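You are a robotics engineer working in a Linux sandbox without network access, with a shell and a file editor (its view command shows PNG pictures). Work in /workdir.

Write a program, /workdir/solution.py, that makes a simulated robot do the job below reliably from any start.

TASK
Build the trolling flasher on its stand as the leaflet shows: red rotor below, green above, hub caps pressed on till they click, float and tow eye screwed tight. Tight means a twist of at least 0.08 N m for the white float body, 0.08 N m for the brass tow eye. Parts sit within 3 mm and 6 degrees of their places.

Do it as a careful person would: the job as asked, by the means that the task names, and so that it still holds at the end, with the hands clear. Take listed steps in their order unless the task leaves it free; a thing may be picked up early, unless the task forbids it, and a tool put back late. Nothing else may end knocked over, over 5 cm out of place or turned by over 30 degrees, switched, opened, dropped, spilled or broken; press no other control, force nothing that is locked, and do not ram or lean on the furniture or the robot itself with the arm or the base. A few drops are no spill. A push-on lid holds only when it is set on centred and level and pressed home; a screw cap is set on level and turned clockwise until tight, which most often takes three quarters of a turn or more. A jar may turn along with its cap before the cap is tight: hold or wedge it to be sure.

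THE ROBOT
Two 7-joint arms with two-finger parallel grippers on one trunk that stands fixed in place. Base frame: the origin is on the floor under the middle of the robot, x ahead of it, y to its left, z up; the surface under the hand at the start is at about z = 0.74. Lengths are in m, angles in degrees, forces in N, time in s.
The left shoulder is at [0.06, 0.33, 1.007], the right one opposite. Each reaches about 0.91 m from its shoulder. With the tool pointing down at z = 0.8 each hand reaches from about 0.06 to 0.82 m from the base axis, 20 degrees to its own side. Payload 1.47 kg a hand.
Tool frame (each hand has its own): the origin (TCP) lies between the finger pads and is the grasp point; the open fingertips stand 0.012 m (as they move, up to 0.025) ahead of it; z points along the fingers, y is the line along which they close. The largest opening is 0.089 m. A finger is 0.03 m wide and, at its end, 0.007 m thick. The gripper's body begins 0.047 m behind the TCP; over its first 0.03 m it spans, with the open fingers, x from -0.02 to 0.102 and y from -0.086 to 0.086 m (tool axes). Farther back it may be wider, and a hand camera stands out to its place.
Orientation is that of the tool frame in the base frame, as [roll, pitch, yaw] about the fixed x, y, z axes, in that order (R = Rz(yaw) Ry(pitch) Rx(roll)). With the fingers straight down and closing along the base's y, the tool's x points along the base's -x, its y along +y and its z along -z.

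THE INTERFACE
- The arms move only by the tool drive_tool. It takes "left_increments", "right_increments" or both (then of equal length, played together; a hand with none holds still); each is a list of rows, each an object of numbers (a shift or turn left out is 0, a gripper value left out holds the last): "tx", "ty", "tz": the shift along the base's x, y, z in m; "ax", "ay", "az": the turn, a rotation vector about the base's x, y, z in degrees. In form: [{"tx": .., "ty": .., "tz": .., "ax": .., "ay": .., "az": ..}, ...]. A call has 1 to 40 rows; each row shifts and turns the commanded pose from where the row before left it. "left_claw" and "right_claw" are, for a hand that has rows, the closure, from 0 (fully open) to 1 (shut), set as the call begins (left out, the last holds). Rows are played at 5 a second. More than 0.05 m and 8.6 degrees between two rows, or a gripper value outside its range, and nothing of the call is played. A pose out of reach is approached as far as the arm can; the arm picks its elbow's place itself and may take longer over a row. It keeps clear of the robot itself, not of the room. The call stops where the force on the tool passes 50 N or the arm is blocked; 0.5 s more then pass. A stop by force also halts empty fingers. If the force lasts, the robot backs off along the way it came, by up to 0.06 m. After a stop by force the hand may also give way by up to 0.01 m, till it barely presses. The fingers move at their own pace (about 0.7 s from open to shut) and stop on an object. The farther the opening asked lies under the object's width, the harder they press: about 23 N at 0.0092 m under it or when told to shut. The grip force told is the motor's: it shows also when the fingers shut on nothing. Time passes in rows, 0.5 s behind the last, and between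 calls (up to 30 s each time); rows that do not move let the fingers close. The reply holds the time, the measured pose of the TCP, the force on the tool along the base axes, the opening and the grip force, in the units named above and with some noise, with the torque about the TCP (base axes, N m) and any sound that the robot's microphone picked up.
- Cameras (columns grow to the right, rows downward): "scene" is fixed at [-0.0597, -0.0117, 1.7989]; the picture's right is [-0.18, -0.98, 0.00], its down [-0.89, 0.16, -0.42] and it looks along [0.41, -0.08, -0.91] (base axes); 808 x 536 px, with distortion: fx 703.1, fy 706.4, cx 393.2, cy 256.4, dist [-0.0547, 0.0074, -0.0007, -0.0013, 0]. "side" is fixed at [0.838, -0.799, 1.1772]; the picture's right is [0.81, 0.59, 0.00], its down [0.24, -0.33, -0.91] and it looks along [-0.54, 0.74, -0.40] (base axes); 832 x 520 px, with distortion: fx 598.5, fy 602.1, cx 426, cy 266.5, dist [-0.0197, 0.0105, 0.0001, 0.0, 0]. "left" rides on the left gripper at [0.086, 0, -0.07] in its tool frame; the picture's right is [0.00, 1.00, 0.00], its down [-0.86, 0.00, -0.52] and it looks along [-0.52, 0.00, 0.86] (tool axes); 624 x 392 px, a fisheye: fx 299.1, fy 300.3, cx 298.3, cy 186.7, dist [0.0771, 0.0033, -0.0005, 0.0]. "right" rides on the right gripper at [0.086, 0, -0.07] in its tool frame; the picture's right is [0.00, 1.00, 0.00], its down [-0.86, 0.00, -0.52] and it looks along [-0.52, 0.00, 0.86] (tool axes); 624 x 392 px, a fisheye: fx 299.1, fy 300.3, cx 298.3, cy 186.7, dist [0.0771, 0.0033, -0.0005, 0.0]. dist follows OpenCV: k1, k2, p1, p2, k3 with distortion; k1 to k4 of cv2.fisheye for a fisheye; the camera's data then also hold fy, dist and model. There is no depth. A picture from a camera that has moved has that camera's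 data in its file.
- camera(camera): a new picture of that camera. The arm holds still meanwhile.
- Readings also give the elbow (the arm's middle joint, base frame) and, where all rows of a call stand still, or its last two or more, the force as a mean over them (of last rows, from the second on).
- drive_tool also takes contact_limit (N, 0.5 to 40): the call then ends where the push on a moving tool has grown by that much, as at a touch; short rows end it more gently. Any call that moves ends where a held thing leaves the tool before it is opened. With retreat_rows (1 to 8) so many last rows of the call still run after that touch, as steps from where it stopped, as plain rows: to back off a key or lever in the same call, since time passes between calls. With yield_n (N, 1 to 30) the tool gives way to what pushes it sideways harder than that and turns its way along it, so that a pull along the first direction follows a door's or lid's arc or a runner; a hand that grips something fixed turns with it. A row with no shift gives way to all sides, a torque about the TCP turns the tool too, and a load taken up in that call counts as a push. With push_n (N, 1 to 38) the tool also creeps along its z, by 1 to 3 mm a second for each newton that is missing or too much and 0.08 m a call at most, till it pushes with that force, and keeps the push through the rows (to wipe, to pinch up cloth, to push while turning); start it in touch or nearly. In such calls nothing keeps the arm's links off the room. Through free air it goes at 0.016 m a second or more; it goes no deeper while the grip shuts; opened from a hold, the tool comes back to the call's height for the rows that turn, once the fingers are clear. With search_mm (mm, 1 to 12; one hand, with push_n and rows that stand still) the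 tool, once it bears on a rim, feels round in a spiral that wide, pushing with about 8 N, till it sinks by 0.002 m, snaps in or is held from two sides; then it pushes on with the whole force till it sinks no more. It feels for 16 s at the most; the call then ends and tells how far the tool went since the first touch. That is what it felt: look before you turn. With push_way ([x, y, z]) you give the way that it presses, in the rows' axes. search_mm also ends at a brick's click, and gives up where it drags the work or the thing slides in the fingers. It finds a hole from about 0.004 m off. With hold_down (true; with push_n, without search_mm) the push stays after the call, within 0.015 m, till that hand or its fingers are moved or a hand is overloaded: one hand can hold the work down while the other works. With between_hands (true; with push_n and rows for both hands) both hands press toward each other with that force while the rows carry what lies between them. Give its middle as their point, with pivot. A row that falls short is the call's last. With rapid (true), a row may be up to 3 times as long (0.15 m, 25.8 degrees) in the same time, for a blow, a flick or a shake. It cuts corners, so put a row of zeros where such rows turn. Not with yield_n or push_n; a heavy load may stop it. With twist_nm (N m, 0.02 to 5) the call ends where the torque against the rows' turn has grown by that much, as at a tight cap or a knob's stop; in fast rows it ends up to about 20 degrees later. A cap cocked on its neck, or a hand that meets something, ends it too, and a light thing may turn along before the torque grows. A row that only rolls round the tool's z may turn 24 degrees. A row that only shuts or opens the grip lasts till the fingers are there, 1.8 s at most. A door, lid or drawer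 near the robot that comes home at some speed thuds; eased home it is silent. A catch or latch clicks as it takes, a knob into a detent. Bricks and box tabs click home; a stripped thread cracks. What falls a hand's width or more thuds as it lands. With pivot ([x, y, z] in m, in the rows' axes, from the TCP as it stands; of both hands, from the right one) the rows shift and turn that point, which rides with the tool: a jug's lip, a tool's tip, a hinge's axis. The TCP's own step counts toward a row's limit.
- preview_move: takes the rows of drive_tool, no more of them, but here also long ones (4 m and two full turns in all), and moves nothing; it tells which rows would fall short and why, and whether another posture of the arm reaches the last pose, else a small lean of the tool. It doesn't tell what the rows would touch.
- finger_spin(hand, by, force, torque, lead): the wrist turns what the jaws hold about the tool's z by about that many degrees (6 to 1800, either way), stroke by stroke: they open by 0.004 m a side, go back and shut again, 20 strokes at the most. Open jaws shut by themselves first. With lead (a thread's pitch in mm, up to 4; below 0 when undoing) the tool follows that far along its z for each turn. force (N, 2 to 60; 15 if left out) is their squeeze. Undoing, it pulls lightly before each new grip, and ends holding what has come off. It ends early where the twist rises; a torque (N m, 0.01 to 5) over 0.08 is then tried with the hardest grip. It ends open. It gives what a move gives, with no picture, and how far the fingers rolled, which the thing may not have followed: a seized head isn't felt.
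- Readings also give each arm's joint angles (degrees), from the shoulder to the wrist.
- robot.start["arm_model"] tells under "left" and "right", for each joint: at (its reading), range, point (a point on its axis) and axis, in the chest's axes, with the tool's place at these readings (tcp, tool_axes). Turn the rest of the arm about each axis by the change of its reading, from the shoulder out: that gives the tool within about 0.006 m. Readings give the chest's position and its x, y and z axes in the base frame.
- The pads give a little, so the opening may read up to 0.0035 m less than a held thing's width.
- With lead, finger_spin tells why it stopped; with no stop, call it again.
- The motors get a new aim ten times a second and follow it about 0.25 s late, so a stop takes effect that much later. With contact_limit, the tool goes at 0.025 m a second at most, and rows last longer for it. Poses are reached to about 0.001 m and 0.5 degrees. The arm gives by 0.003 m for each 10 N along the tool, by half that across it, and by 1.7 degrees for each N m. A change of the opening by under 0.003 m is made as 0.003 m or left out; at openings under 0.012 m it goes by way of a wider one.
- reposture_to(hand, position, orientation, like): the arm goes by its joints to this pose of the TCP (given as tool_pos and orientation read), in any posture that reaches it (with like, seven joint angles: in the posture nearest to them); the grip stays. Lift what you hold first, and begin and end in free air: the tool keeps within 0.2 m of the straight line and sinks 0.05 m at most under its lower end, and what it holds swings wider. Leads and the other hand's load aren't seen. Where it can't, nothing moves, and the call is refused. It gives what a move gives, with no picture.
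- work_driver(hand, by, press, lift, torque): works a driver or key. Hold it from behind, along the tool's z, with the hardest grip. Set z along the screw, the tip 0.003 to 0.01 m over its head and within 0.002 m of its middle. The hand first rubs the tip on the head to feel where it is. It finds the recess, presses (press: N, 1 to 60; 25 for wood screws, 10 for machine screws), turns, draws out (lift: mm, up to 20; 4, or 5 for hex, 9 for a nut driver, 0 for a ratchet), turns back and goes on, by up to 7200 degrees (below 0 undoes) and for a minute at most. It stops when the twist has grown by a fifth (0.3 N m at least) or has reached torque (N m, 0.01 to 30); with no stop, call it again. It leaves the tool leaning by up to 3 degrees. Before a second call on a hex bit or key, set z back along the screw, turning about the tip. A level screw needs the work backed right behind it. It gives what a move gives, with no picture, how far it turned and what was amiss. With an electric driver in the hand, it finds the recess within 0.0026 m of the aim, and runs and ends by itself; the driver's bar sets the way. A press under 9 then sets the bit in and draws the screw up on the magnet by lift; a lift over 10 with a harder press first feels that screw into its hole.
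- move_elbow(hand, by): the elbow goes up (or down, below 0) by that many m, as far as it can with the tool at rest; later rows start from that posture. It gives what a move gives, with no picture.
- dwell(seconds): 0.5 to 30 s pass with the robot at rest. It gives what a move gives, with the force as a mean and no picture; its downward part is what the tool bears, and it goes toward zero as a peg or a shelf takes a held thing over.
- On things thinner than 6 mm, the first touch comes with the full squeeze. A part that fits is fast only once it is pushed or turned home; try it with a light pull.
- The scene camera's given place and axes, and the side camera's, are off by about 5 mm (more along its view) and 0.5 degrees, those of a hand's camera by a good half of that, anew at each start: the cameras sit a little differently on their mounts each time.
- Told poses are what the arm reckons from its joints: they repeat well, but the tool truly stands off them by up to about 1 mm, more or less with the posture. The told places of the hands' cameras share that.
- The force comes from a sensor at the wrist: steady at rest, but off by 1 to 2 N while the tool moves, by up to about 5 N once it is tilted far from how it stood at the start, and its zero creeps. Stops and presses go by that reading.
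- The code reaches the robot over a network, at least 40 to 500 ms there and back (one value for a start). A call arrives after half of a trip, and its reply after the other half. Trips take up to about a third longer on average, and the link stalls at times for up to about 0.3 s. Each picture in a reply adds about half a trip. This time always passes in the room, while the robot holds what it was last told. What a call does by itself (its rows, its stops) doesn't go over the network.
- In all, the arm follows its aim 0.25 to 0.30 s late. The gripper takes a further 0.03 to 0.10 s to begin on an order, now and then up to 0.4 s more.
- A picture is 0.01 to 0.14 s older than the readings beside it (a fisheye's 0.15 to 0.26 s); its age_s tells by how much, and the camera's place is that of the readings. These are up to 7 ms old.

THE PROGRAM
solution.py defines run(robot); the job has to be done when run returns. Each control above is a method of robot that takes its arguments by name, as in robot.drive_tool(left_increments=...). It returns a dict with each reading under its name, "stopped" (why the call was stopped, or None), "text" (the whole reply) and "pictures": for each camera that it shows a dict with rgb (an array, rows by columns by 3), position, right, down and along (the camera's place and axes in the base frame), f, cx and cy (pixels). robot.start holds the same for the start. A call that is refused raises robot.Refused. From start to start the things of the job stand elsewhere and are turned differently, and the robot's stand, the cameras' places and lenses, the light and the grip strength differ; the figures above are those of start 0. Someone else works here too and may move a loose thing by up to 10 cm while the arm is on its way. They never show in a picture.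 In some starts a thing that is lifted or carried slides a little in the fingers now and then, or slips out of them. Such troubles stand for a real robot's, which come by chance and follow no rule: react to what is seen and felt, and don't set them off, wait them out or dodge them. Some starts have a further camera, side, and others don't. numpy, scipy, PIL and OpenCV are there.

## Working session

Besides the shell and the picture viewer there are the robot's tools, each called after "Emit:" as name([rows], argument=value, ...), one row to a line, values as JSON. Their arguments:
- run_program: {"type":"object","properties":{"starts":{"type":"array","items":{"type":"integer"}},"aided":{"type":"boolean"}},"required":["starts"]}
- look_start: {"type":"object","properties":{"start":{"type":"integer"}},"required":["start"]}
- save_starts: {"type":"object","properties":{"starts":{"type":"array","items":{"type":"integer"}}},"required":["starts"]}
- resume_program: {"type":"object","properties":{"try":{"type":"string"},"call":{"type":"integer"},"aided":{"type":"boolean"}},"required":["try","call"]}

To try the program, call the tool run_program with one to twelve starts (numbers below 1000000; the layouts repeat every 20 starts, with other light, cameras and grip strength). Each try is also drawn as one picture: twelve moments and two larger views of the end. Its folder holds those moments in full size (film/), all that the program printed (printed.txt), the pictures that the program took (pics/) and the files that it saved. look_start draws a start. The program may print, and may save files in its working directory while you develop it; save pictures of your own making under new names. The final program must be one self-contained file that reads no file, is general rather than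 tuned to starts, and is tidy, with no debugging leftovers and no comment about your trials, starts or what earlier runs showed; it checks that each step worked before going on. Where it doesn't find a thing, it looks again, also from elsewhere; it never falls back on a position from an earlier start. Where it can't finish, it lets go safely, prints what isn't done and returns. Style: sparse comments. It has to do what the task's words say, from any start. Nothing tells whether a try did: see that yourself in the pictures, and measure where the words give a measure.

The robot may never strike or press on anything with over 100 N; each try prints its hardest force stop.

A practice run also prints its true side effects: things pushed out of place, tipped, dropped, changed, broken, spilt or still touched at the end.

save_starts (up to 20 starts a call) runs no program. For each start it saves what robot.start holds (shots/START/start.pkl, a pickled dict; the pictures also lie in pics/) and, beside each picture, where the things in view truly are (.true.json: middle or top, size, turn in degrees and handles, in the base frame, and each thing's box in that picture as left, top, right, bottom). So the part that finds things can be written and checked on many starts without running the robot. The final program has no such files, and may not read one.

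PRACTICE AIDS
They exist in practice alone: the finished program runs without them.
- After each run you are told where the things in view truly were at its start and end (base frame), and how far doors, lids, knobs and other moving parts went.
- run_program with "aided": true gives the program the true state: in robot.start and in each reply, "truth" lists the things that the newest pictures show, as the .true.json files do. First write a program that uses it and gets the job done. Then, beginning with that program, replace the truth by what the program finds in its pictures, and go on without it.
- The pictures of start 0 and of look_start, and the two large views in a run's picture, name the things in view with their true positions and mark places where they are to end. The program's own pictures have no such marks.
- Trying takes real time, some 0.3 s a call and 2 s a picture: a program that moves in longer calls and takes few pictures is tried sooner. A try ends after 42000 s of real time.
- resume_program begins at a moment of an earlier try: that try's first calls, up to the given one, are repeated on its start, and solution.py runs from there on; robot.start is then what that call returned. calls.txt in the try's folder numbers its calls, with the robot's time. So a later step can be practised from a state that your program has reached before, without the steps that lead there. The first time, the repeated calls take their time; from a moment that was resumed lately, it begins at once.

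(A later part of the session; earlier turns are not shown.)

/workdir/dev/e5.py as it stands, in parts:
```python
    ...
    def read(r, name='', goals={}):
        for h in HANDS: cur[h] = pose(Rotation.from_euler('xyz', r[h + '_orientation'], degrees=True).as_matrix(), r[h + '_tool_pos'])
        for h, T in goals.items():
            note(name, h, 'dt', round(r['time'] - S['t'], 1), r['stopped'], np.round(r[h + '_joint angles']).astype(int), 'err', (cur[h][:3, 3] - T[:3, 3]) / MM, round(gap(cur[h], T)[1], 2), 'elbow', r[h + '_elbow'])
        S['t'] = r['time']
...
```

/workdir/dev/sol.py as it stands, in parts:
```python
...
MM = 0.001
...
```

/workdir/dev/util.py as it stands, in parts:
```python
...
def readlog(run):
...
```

```bash
cd /workdir && cut -c1-210 runs/007_start0/notes.txt | sed 's/  */ /g'; cat runs/007_start0/calls.txt | head -5
```

```text
[1 t4 c1] repo [ -5. -33. -0. 151. 2. 47. -6.] left dt 3.5 None [ -6 -33 0 151 2 47 -6] err [-0.3 0.3 0.3] 0.14 elbow [-0.055, 0.3188, 1.2819]
[2 t8 c1] repo [-12. -31. -0. 150. 4. 47. -15.] right dt 4.1 None [-12 -31 -1 150 4 47 -15] err [ 0.4 -0.3 0.1] 0.1 elbow [-0.0451, -0.3081, 1.2848]
[3 t9 c1] repo [ 5. -33. 0. 151. -2. 47. 6.] left dt 1.4 None [ 5 -33 0 151 -2 47 7] err [-0.2 -0.4 0.2] 0.22 elbow [-0.054, 0.3399, 1.282]
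[4 t10 c1] repo [ 20. -11. 0. 141. -0. 51. 20.] left dt 1.5 None [ 20 -11 0 141 0 51 20] err [-0.2 -0.6 -0.8] 0.25 elbow [0.054, 0.3321, 1.3051]
[5 t13 c1] repo [ 20. -11. 0. 141. -0. 51. -70.] left dt 2.8 None [ 23 -12 -3 141 -1 51 -70] err [-0.1 0.1 0.2] 0.14 elbow [0.0539, 0.3349, 1.3051]
[6 t16 c1] repo [ 20. -11. 0. 141. -0. 51. 20.] left dt 2.9 None [ 18 -12 2 141 0 51 20] err [0. 0.2 0.3] 0.1 elbow [0.0529, 0.3312, 1.3051]
[7 t18 c1] lean n=3 left dt 1.7 None [ -1 -21 22 166 -29 6 49] err [-0.5 -0.6 -0.4] 0.17 elbow [0.0021, 0.31, 1.2979]
[8 t19 c1] small [1, 0, 0] n=1 left dt 1.1 None [ -1 -21 22 166 -29 6 49] err [ 0. -0.2 0.1] 0.0 elbow [0.003, 0.309, 1.2979]
[9 t20 c1] small [0.5, 0, 0] n=1 left dt 1.1 None [ -2 -20 22 165 -29 6 49] err [0.9 1. 0.1] 0.0 elbow [0.004, 0.309, 1.299]
[10 t21 c1] small [-0.5, 0, 0] n=1 left dt 1.0 None [ -1 -21 22 166 -29 6 49] err [-0.9 -0.9 -0.1] 0.0 elbow [0.003, 0.309, 1.2979]
[11 t22 c1] small [0, 0.5, 0] n=1 left dt 1.1 None [ -1 -21 22 166 -29 6 48] err [ 0.3 0.3 -0.2] 0.0 elbow [0.0029, 0.31, 1.2979]
[12 t23 c1] small [0, -0.5, 0] n=1 left dt 1.1 None [ -1 -21 22 166 -29 6 48] err [0.1 0.5 0. ] 0.0 elbow [0.003, 0.309, 1.298]
[13 t24 c1] tilt 2 n=1 left dt 1.1 None [ -4 -21 25 165 -30 7 50] err [-0.3 0. -0.4] 0.48 elbow [0.0009, 0.304, 1.2978]
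[14 t26 c1] tilt -4 n=1 left dt 1.1 None [ 1 -20 18 166 -27 4 47] err [ 0.2 -0.4 0.7] 0.4 elbow [0.0051, 0.3141, 1.2989]
[15 t28 c1] stand 90 n=7 left dt 2.5 None [ 61 4 -21 128 43 36 -82] err [ 0.1 -0.7 -0.1] 0.37 elbow [0.1091, 0.2789, 1.296]
[16 t32 c1] stand 270 n=13 left dt 3.7 None [ 84 40 -44 80 5 91 132] err [0.5 1.2 0. ] 0.1 elbow [0.1172, 0.117, 1.2068]
[17 t35 c1] stand 130 n=11 left dt 3.3 None [ 75 -1 -28 139 6 11 -9] err [ 0.3 0.3 -0.1] 0.26 elbow [0.0949, 0.296, 1.3009]
[18 t38 c1] back n=7 left dt 2.5 None [ 56 -14 -36 141 -10 52 28] err [-0.4 0.3 0.6] 0.35 elbow [0.068, 0.3732, 1.3009]
[19 t40 c1] lean n=4 left dt 2.1 None [ 22 -26 -34 168 -60 9 45] err [ 1. -0.9 0.6] 0.36 elbow [-0.0121, 0.3903, 1.2889]
[20 t41 c1] small [1, 0, 0] n=1 left dt 1.1 None [ 22 -26 -34 168 -60 9 44] err [-0.2 0.9 -0.2] 0.0 elbow [-0.0109, 0.39, 1.29]
[21 t42 c1] small [0.5, 0, 0] n=1 left dt 1.1 None [ 22 -26 -34 168 -60 9 44] err [-0.6 0.1 0. ] 0.0 elbow [-0.0109, 0.39, 1.29]
[22 t43 c1] small [-0.5, 0, 0] n=1 left dt 1.1 None [ 22 -26 -34 168 -60 9 45] err [ 0.5 -0.1 0. ] 0.0 elbow [-0.0109, 0.39, 1.29]
[23 t44 c1] small [0, 0.5, 0] n=1 left dt 1.1 None [ 22 -26 -34 168 -60 9 44] err [ 0. -0.4 0. ] 0.0 elbow [-0.0109, 0.39, 1.29]
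[24 t45 c1] small [0, -0.5, 0] n=1 left dt 1.1 None [ 22 -26 -34 168 -60 9 44] err [0. 0.4 0. ] 0.0 elbow [-0.0109, 0.39, 1.29]
[25 t46 c1] tilt 2 n=1 left dt 1.1 None [ 20 -25 -30 167 -63 10 48] err [-0.2 0.1 -0.2] 0.37 elbow [-0.01, 0.3829, 1.2921]
[26 t47 c1] tilt -4 n=1 left dt 1.0 None [ 23 -26 -36 168 -58 8 42] err [ 0.4 -1.1 -0.3] 0.36 elbow [-0.0099, 0.394, 1.289]
[27 t50 c1] stand 90 n=10 left dt 3.1 None [137 -30 -94 131 -15 28 -41] err [-0.9 0.5 0.1] 0.26 elbow [0.2061, 0.3938, 1.2591]
[28 t53 c1] stand 270 n=13 left dt 3.0 None [175 -61 -91 91 -63 103 130] err [0.5 0. 0. ] 48.15 elbow [0.321, 0.299, 1.1469]
[29 t56 c1] stand 130 n=8 left dt 2.7 None [143 -79 -77 132 -96 72 49] err [-0.4 0.9 0.2] 0.37 elbow [0.318, 0.4621, 1.0751]
[30 t59 c1] back n=7 left dt 2.8 stopped in row 6 (left hand): the arm was blocked (upper arm on something outside); the commanded pose is now the measured one [126 -79 -72 135 -76 84 63] err [ 0.1 -116.6 
[30 t59 c1] time: 58.8
left_tool_pos: [0.4201, 0.0834, 0.9075]
left_orientation: [173.5, -11.1, -19.9]
left_wrist_force: [0.1, 0.4, 0.3]
left_moment: [-0.06, 0.02, -0.01]
left_opening: 0.0889
left_grasp_force: 0.0
left_joint angles: [126.4, -79.0, -72.0, 134.7, -76.5, 83.9, 63.3]
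left_elbow: [0.2691, 0.5292, 1.
[31 t61 c1] lean45 n=7 left dt 2.0 stopped in row 2 (left hand): the arm was blocked (upper arm on something outside); the commanded pose is now the measured one [126 -78 -72 136 -78 83 65] err [ -1.8 -246.7
[31 t61 c1] time: 60.8
left_tool_pos: [0.4182, 0.0833, 0.9044]
left_orientation: [174.6, -12.8, -19.4]
left_wrist_force: [0.3, 0.4, 0.0]
left_moment: [-0.07, 0.04, -0.01]
left_opening: 0.0889
left_grasp_force: 0.2
left_joint angles: [125.7, -77.7, -72.2, 136.5, -78.1, 82.6, 65.1]
left_elbow: [0.2659, 0.5299, 1.
[32 t62 c1] back n=3 left dt 1.3 stopped in row 3 (left hand): the arm was blocked (upper arm on something outside); the commanded pose is now the measured one [123 -77 -71 136 -74 85 66] err [ -1.2 -93.1 -20
[32 t62 c1] time: 62.1
left_tool_pos: [0.4188, 0.1069, 0.9093]
left_orientation: [175.0, -9.8, -15.6]
left_wrist_force: [0.0, 0.2, -0.1]
left_moment: [-0.04, 0.0, 0.0]
left_opening: 0.0889
left_grasp_force: 0.0
left_joint angles: [122.9, -77.2, -70.8, 136.0, -74.3, 85.1, 65.8]
left_elbow: [0.2551, 0.5401, 1.088
[34 t66 c1] meet 0.08 n=9 left dt 3.5 stopped in row 3 (left hand): the arm was blocked (upper arm on something outside); the commanded pose is now the measured one [123 -78 -70 136 -74 84 66] err [ 32.8 25
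[34 t66 c1] meet 0.08 n=9 right dt 3.5 stopped in row 3 (left hand): the arm was blocked (upper arm on something outside); the commanded pose is now the measured one [-11 -32 1 149 7 50 -9] err [ 36.8 -
[34 t66 c1] time: 65.6
left_tool_pos: [0.4128, 0.0997, 0.9133]
left_orientation: [173.7, -10.1, -15.7]
left_wrist_force: [-0.1, 0.0, 0.2]
left_moment: [0.0, -0.01, 0.01]
left_opening: 0.0128
left_grasp_force: 0.1
left_joint angles: [122.9, -77.5, -70.3, 136.5, -73.8, 84.1, 66.3]
left_elbow: [0.2549, 0.5401, 1.0
[34 t66 c1] [ 0.14 -0.15 -0.98] [ 0.24 0.04 -0.97]
[35 t67 c1] meet 0.03 n=17 left dt 1.4 stopped in row 3 (left hand): the arm was blocked (upper arm on something outside); the commanded pose is now the measured one [123 -78 -70 137 -73 83 67] err [ 28.5 5
[35 t67 c1] meet 0.03 n=17 right dt 1.4 stopped in row 3 (left hand): the arm was blocked (upper arm on something outside); the commanded pose is now the measured one [-10 -32 2 149 10 51 -4] err [ 34.2 
[35 t67 c1] time: 67.0
left_tool_pos: [0.4085, 0.0921, 0.916]
left_orientation: [171.8, -10.1, -15.1]
left_wrist_force: [0.4, 0.2, 0.4]
left_moment: [-0.02, 0.08, 0.0]
left_opening: 0.0128
left_grasp_force: 0.1
left_joint angles: [122.9, -77.9, -70.2, 136.9, -73.4, 82.7, 67.1]
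left_elbow: [0.255, 0.5409, 1.0859
[35 t67 c1] [ 0.13 -0.18 -0.97] [ 0.23 0.08 -0.97]
[36 t70 c1] meet 0.018 n=16 left dt 3.2 stopped in row 6 (left hand): the arm was blocked (upper arm on something outside); the commanded pose is now the measured one [124 -80 -71 138 -73 76 72] err [ 16.8 
[36 t70 c1] meet 0.018 n=16 right dt 3.2 stopped in row 6 (left hand): the arm was blocked (upper arm on something outside); the commanded pose is now the measured one [ -7 -32 7 149 22 54 17] err [ 25.6 
[36 t70 c1] time: 70.2
left_tool_pos: [0.3968, 0.0576, 0.9239]
left_orientation: [162.5, -9.1, -11.0]
left_wrist_force: [0.4, 2.0, -0.6]
left_moment: [-0.23, 0.07, -0.03]
left_opening: 0.0128
left_grasp_force: 0.0
left_joint angles: [123.8, -80.5, -71.3, 137.5, -72.9, 75.7, 71.7]
left_elbow: [0.2602, 0.54, 1.07
[36 t70 c1] [ 0.09 -0.32 -0.94] [ 0.17 0.25 -0.95]
[37 t73 c1] meet 0.012 n=12 left dt 3.1 stopped in row 5 (left hand): the arm was blocked (upper arm on something outside); the commanded pose is now the measured one [124 -82 -73 138 -73 69 75] err [ 6.4 
[37 t73 c1] meet 0.012 n=12 right dt 3.1 stopped in row 5 (left hand): the arm was blocked (upper arm on something outside); the commanded pose is now the measured one [ -4 -29 12 149 34 54 34] err [ 18.3 
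[37 t73 c1] time: 73.3
left_tool_pos: [0.3864, 0.0311, 0.9289]
left_orientation: [155.0, -7.6, -8.3]
left_wrist_force: [-0.3, 2.2, 0.4]
left_moment: [-0.19, -0.02, 0.02]
left_opening: 0.0128
left_grasp_force: 0.0
left_joint angles: [124.5, -82.5, -72.9, 138.5, -73.3, 69.4, 75.1]
left_elbow: [0.2641, 0.54, 1.059
[37 t73 c1] [ 0.06 -0.44 -0.9 ] [ 0.12 0.39 -0.91]
[38 t77 c1] meet 0.006 n=9 left dt 4.1 stopped in row 5 (left hand): the arm was blocked (upper arm on something outside); the commanded pose is now the measured one [127 -83 -76 138 -75 63 80] err [ -0.8 -2
[38 t77 c1] meet 0.006 n=9 right dt 4.1 stopped in row 5 (left hand): the arm was blocked (upper arm on something outside); the commanded pose is now the measured one [ 0 -26 16 148 44 53 48] err [ 13.7 
[38 t77 c1] time: 77.4
left_tool_pos: [0.3792, 0.0008, 0.9299]
left_orientation: [149.4, -6.2, -6.2]
left_wrist_force: [0.4, 0.7, 0.0]
left_moment: [-0.1, 0.04, 0.0]
left_opening: 0.0128
left_grasp_force: 0.1
left_joint angles: [127.4, -82.9, -75.5, 138.4, -75.2, 63.1, 79.5]
left_elbow: [0.276, 0.5291, 1.0558]

[38 t77 c1] [ 0.04 -0.52 -0.86] [ 0.07 0.49 -0.87]
1 3.5 s reposture_to
2 7.6 s reposture_to
3 9.0 s reposture_to
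4 10.5 s reposture_to
5 13.3 s reposture_to
```

View /workdir/runs/007_start0/film.png

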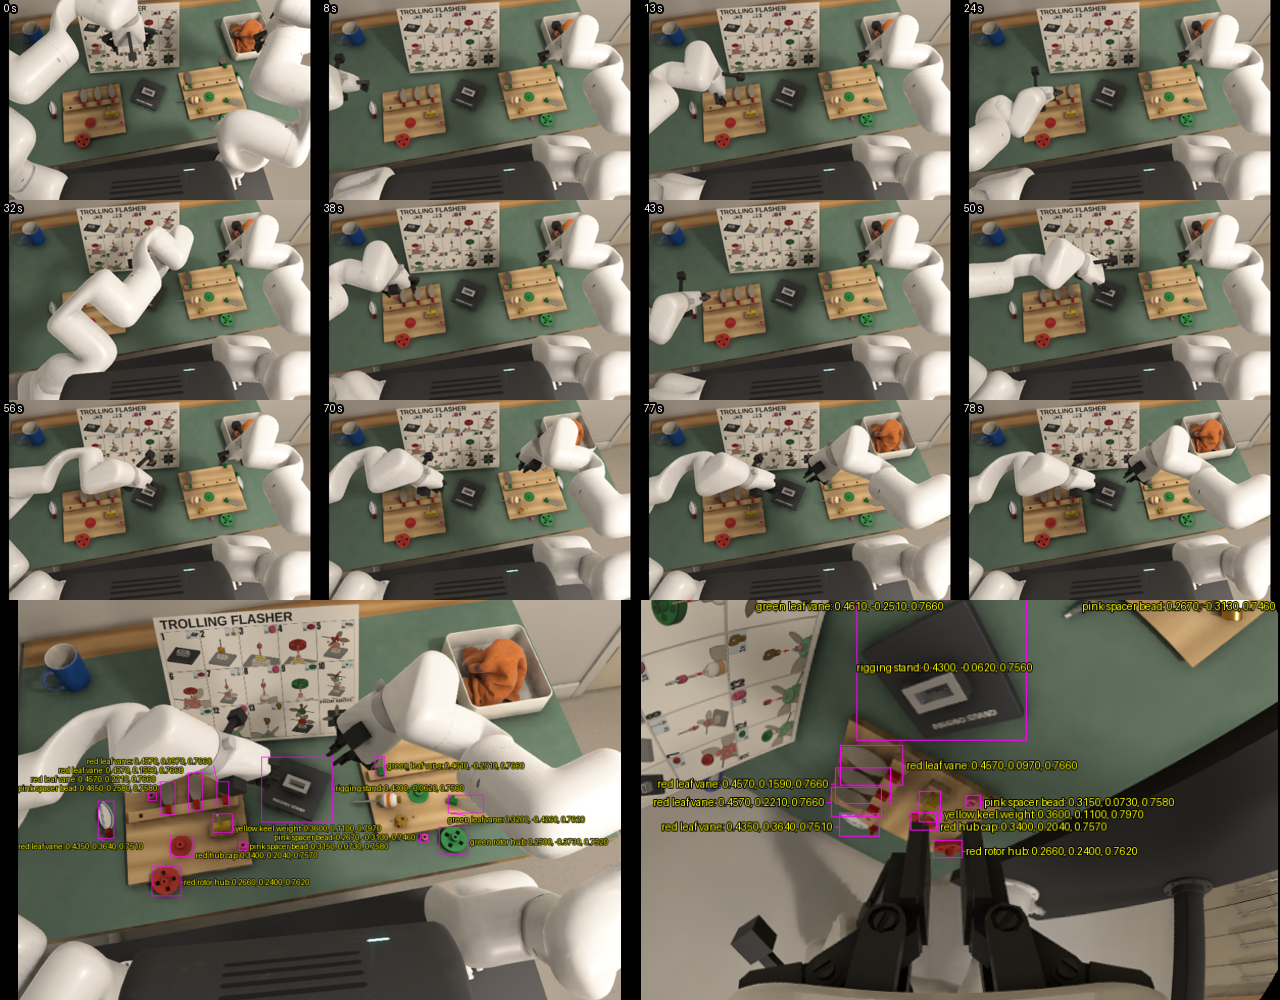

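```bash
cd /workdir && export OMP_NUM_THREADS=1 && cat > tmp/k3.py <<'E'
import sys; sys.path.insert(0,'dev')
from util import *
np.set_printoptions(precision=2,suppress=True,linewidth=170)
L=readlog('runs/007_start0'); cmd=None
for n,(name,a,r,_) in enumerate(L[:28]):
    if name=='reposture_to' and a['hand']=='left': cmd=np.array(a['position']); print('   like',np.array(a['like']))
    if name=='drive_tool': cmd=cmd+sum(np.array([x.get(k,0) for k in('tx','ty','tz')]) for x in a['left_increments'])
    if cmd is not None: print(n,name[:4],np.array(r['left_joint angles']),(np.array(r['left_tool_pos'])-cmd)/MM,r['left_orientation'])
import glob
for f in glob.glob('runs/004_start*/printed.txt'): print(f,open(f).read()[-900:])
E
python tmp/k3.py
```

```text
   like [ -5.2  -32.75  -0.21 150.87   1.75  46.96  -6.43]
1 repo [ -5.5 -32.9   0.1 151.    1.9  46.9  -6.5] [-0.3  0.3  0.3] [-179.9, -15.1, 0.0]
2 repo [ -5.5 -32.8   0.1 150.9   1.9  46.9  -6.6] [-0.2  0.1  0.1] [-179.9, -15.0, -0.1]
   like [  5.24 -32.75   0.21 150.87  -1.76  46.96   6.47]
3 repo [  5.3 -32.8   0.3 150.9  -2.1  47.    6.7] [-0.2 -0.4  0.2] [-179.8, -15.1, -0.1]
   like [ 19.87 -11.47   0.   140.94  -0.    50.53  19.87]
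4 repo [ 19.5 -11.3   0.5 140.9   0.   50.7  19.9] [-0.2 -0.6 -0.8] [-179.8, 0.1, -0.1]
   like [ 19.88 -11.48   0.   140.95  -0.    50.53 -70.13]
5 repo [ 22.8 -11.5  -2.9 140.9  -0.8  50.7 -69.5] [-0.1  0.1  0.2] [179.9, 0.0, -89.9]
   like [ 19.87 -11.47   0.   140.94  -0.    50.53  19.87]
6 repo [ 18.1 -11.5   1.6 140.9   0.5  50.7  19.5] [0.  0.2 0.3] [180.0, 0.1, 0.0]
7 driv [ -1.1 -20.9  21.6 165.8 -28.6   6.3  48.7] [-0.5 -0.4 -0.1] [-179.8, -30.0, -0.1]
8 driv [ -1.3 -20.6  21.7 165.6 -28.7   6.3  48.7] [-0.5 -0.6  0. ] [-179.8, -30.0, -0.1]
9 driv [ -1.5 -20.4  21.6 165.4 -28.8   6.2  48.6] [0.4 0.4 0.1] [-179.8, -30.0, -0.1]
10 driv [ -1.3 -20.6  21.7 165.6 -28.7   6.3  48.7] [-0.5 -0.5  0. ] [-179.8, -30.0, -0.1]
11 driv [ -1.3 -20.6  21.5 165.6 -28.7   6.2  48.5] [-0.2 -0.2 -0.2] [-179.8, -30.0, -0.1]
12 driv [ -1.3 -20.6  21.5 165.6 -28.7   6.2  48.5] [-0.1  0.3 -0.2] [-179.8, -30.0, -0.1]
13 driv [ -3.8 -21.   24.8 165.2 -30.4   7.1  50.5] [-0.4  0.3 -0.6] [-177.9, -30.3, -1.0]
14 driv [  0.8 -20.4  18.5 166.4 -27.2   4.4  46.9] [-0.2 -0.1  0.1] [177.9, -30.2, 1.0]
15 driv [ 61.3   3.7 -21.  127.7  42.8  36.5 -81.7] [-0.1 -0.8  0. ] [179.6, -29.9, -89.9]
16 driv [ 84.5  40.1 -43.5  79.9   5.   90.8 132.5] [0.4 0.4 0. ] [180.0, -30.0, 90.1]
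17 driv [ 75.1  -0.8 -28.4 139.2   6.1  11.4  -9. ] [ 0.7  0.7 -0.1] [-179.8, -30.2, -50.1]
18 driv [ 56.3 -14.2 -35.7 140.7 -10.2  51.5  28.1] [0.3 1.  0.5] [179.8, 0.2, 0.2]
19 driv [ 22.  -26.1 -33.6 167.7 -59.9   9.2  44.7] [1.3 0.1 1.1] [-179.7, -29.8, -0.3]
20 driv [ 22.2 -25.8 -33.8 167.5 -59.8   9.1  44.5] [1.1 1.  0.9] [-179.7, -29.8, -0.3]
21 driv [ 22.2 -25.8 -33.8 167.5 -59.8   9.1  44.5] [0.5 1.1 0.9] [-179.7, -29.8, -0.3]
22 driv [ 22.2 -25.8 -33.8 167.5 -59.8   9.1  44.6] [1.  1.  0.9] [-179.7, -29.8, -0.3]
23 driv [ 22.2 -25.8 -33.8 167.5 -59.8   9.1  44.5] [1.  0.6 0.9] [-179.7, -29.8, -0.3]
24 driv [ 22.2 -25.8 -33.8 167.5 -59.8   9.1  44.5] [1.  1.  0.9] [-179.7, -29.8, -0.3]
25 driv [ 19.5 -25.2 -30.  167.3 -63.2   9.6  48.4] [0.8 1.1 0.7] [-177.2, -30.1, -1.5]
26 driv [ 23.4 -25.8 -36.3 167.9 -57.7   7.6  42.2] [ 1.2 -0.   0.4] [177.9, -29.9, 0.8]
27 driv [137.  -30.1 -93.9 130.9 -14.6  27.6 -40.7] [0.3 0.5 0.5] [-179.9, -30.0, -89.8]
runs/004_start12/printed.txt me': 'green rotor hub', 'centre': [0.327, -0.338, 0.762], 'size': [0.056, 0.056, 0.024], 'yaw': -78.0, 'tilt': 22, 'foot_top_z': [0.738, 0.786]}, {'name': 'green leaf vane', 'centre': [0.309, -0.08, 0.75], 'size': [0.089, 0.027, 0.024], 'yaw': 97.0, 'tilt': 74, 'foot_top_z': [0.73, 0.769]}, {'name': 'green leaf vane', 'centre': [0.507, -0.169, 0.766], 'size': [0.089, 0.027, 0.024], 'yaw': 0.0, 'tilt': 0, 'foot_top_z': [0.754, 0.778]}, {'name': 'green leaf vane', 'centre': [0.469, -0.258, 0.764], 'size': [0.089, 0.027, 0.024], 'yaw': -144.0, 'tilt': 41, 'foot_top_z': [0.745, 0.784]}, {'name': 'green leaf vane', 'centre': [0.301, -0.249, 0.752], 'size': [0.089, 0.027, 0.024], 'yaw': 169.0, 'tilt': 20, 'foot_top_z': [0.726, 0.778]}, {'name': 'red hub cap', 'centre': [0.39, 0.354, 0.757], 'size':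 [0.047, 0.047, 0.011], 'yaw': -90.0, 'tilt': 0, 'foot_top_z': [0.752, 0.763]}], 'pictures': {}}

runs/004_start5/printed.txt 
claw n=1 29.8 None ('left', [-0.2, 0.8, -0.1], 0.17, 0.036) ('right', [0.8, 0.3, -0.2], 0.16, 0.0888)
wait 30.9 None ('left', [-0.2, 0.8, -0.1], 0.17, 0.036) ('right', [0.8, 0.3, -0.2], 0.16, 0.0888)
claw n=1 32.4 None ('left', [-0.2, 0.8, -0.1], 0.17, 0.018) ('right', [0.8, 0.3, -0.2], 0.16, 0.0888)
wait 33.5 None ('left', [-0.2, 0.8, -0.1], 0.17, 0.018) ('right', [0.8, 0.3, -0.2], 0.16, 0.0888)
claw n=1 35.0 None ('left', [-0.2, 0.8, -0.1], 0.17, 0.0079) ('right', [0.8, 0.3, -0.2], 0.16, 0.0888)
wait 36.1 None ('left', [-0.2, 0.8, -0.1], 0.17, 0.0079) ('right', [0.8, 0.3, -0.2], 0.16, 0.0888)
claw n=1 37.7 None ('left', [-0.2, 0.8, -0.1], 0.17, 0.0) ('right', [0.8, 0.3, -0.2], 0.16, 0.0888)
wait 38.8 None ('left', [-0.2, 0.8, -0.1], 0.17, 0.0) ('right', [0.8, 0.3, -0.2], 0.16, 0.0888)
fingers n=2 40.7 None ('left', [0.0, 0.7, 0.2], 0.24, 0.0) ('right', [0.8, 0.3, -0.2], 0.16, 0.0888)
```

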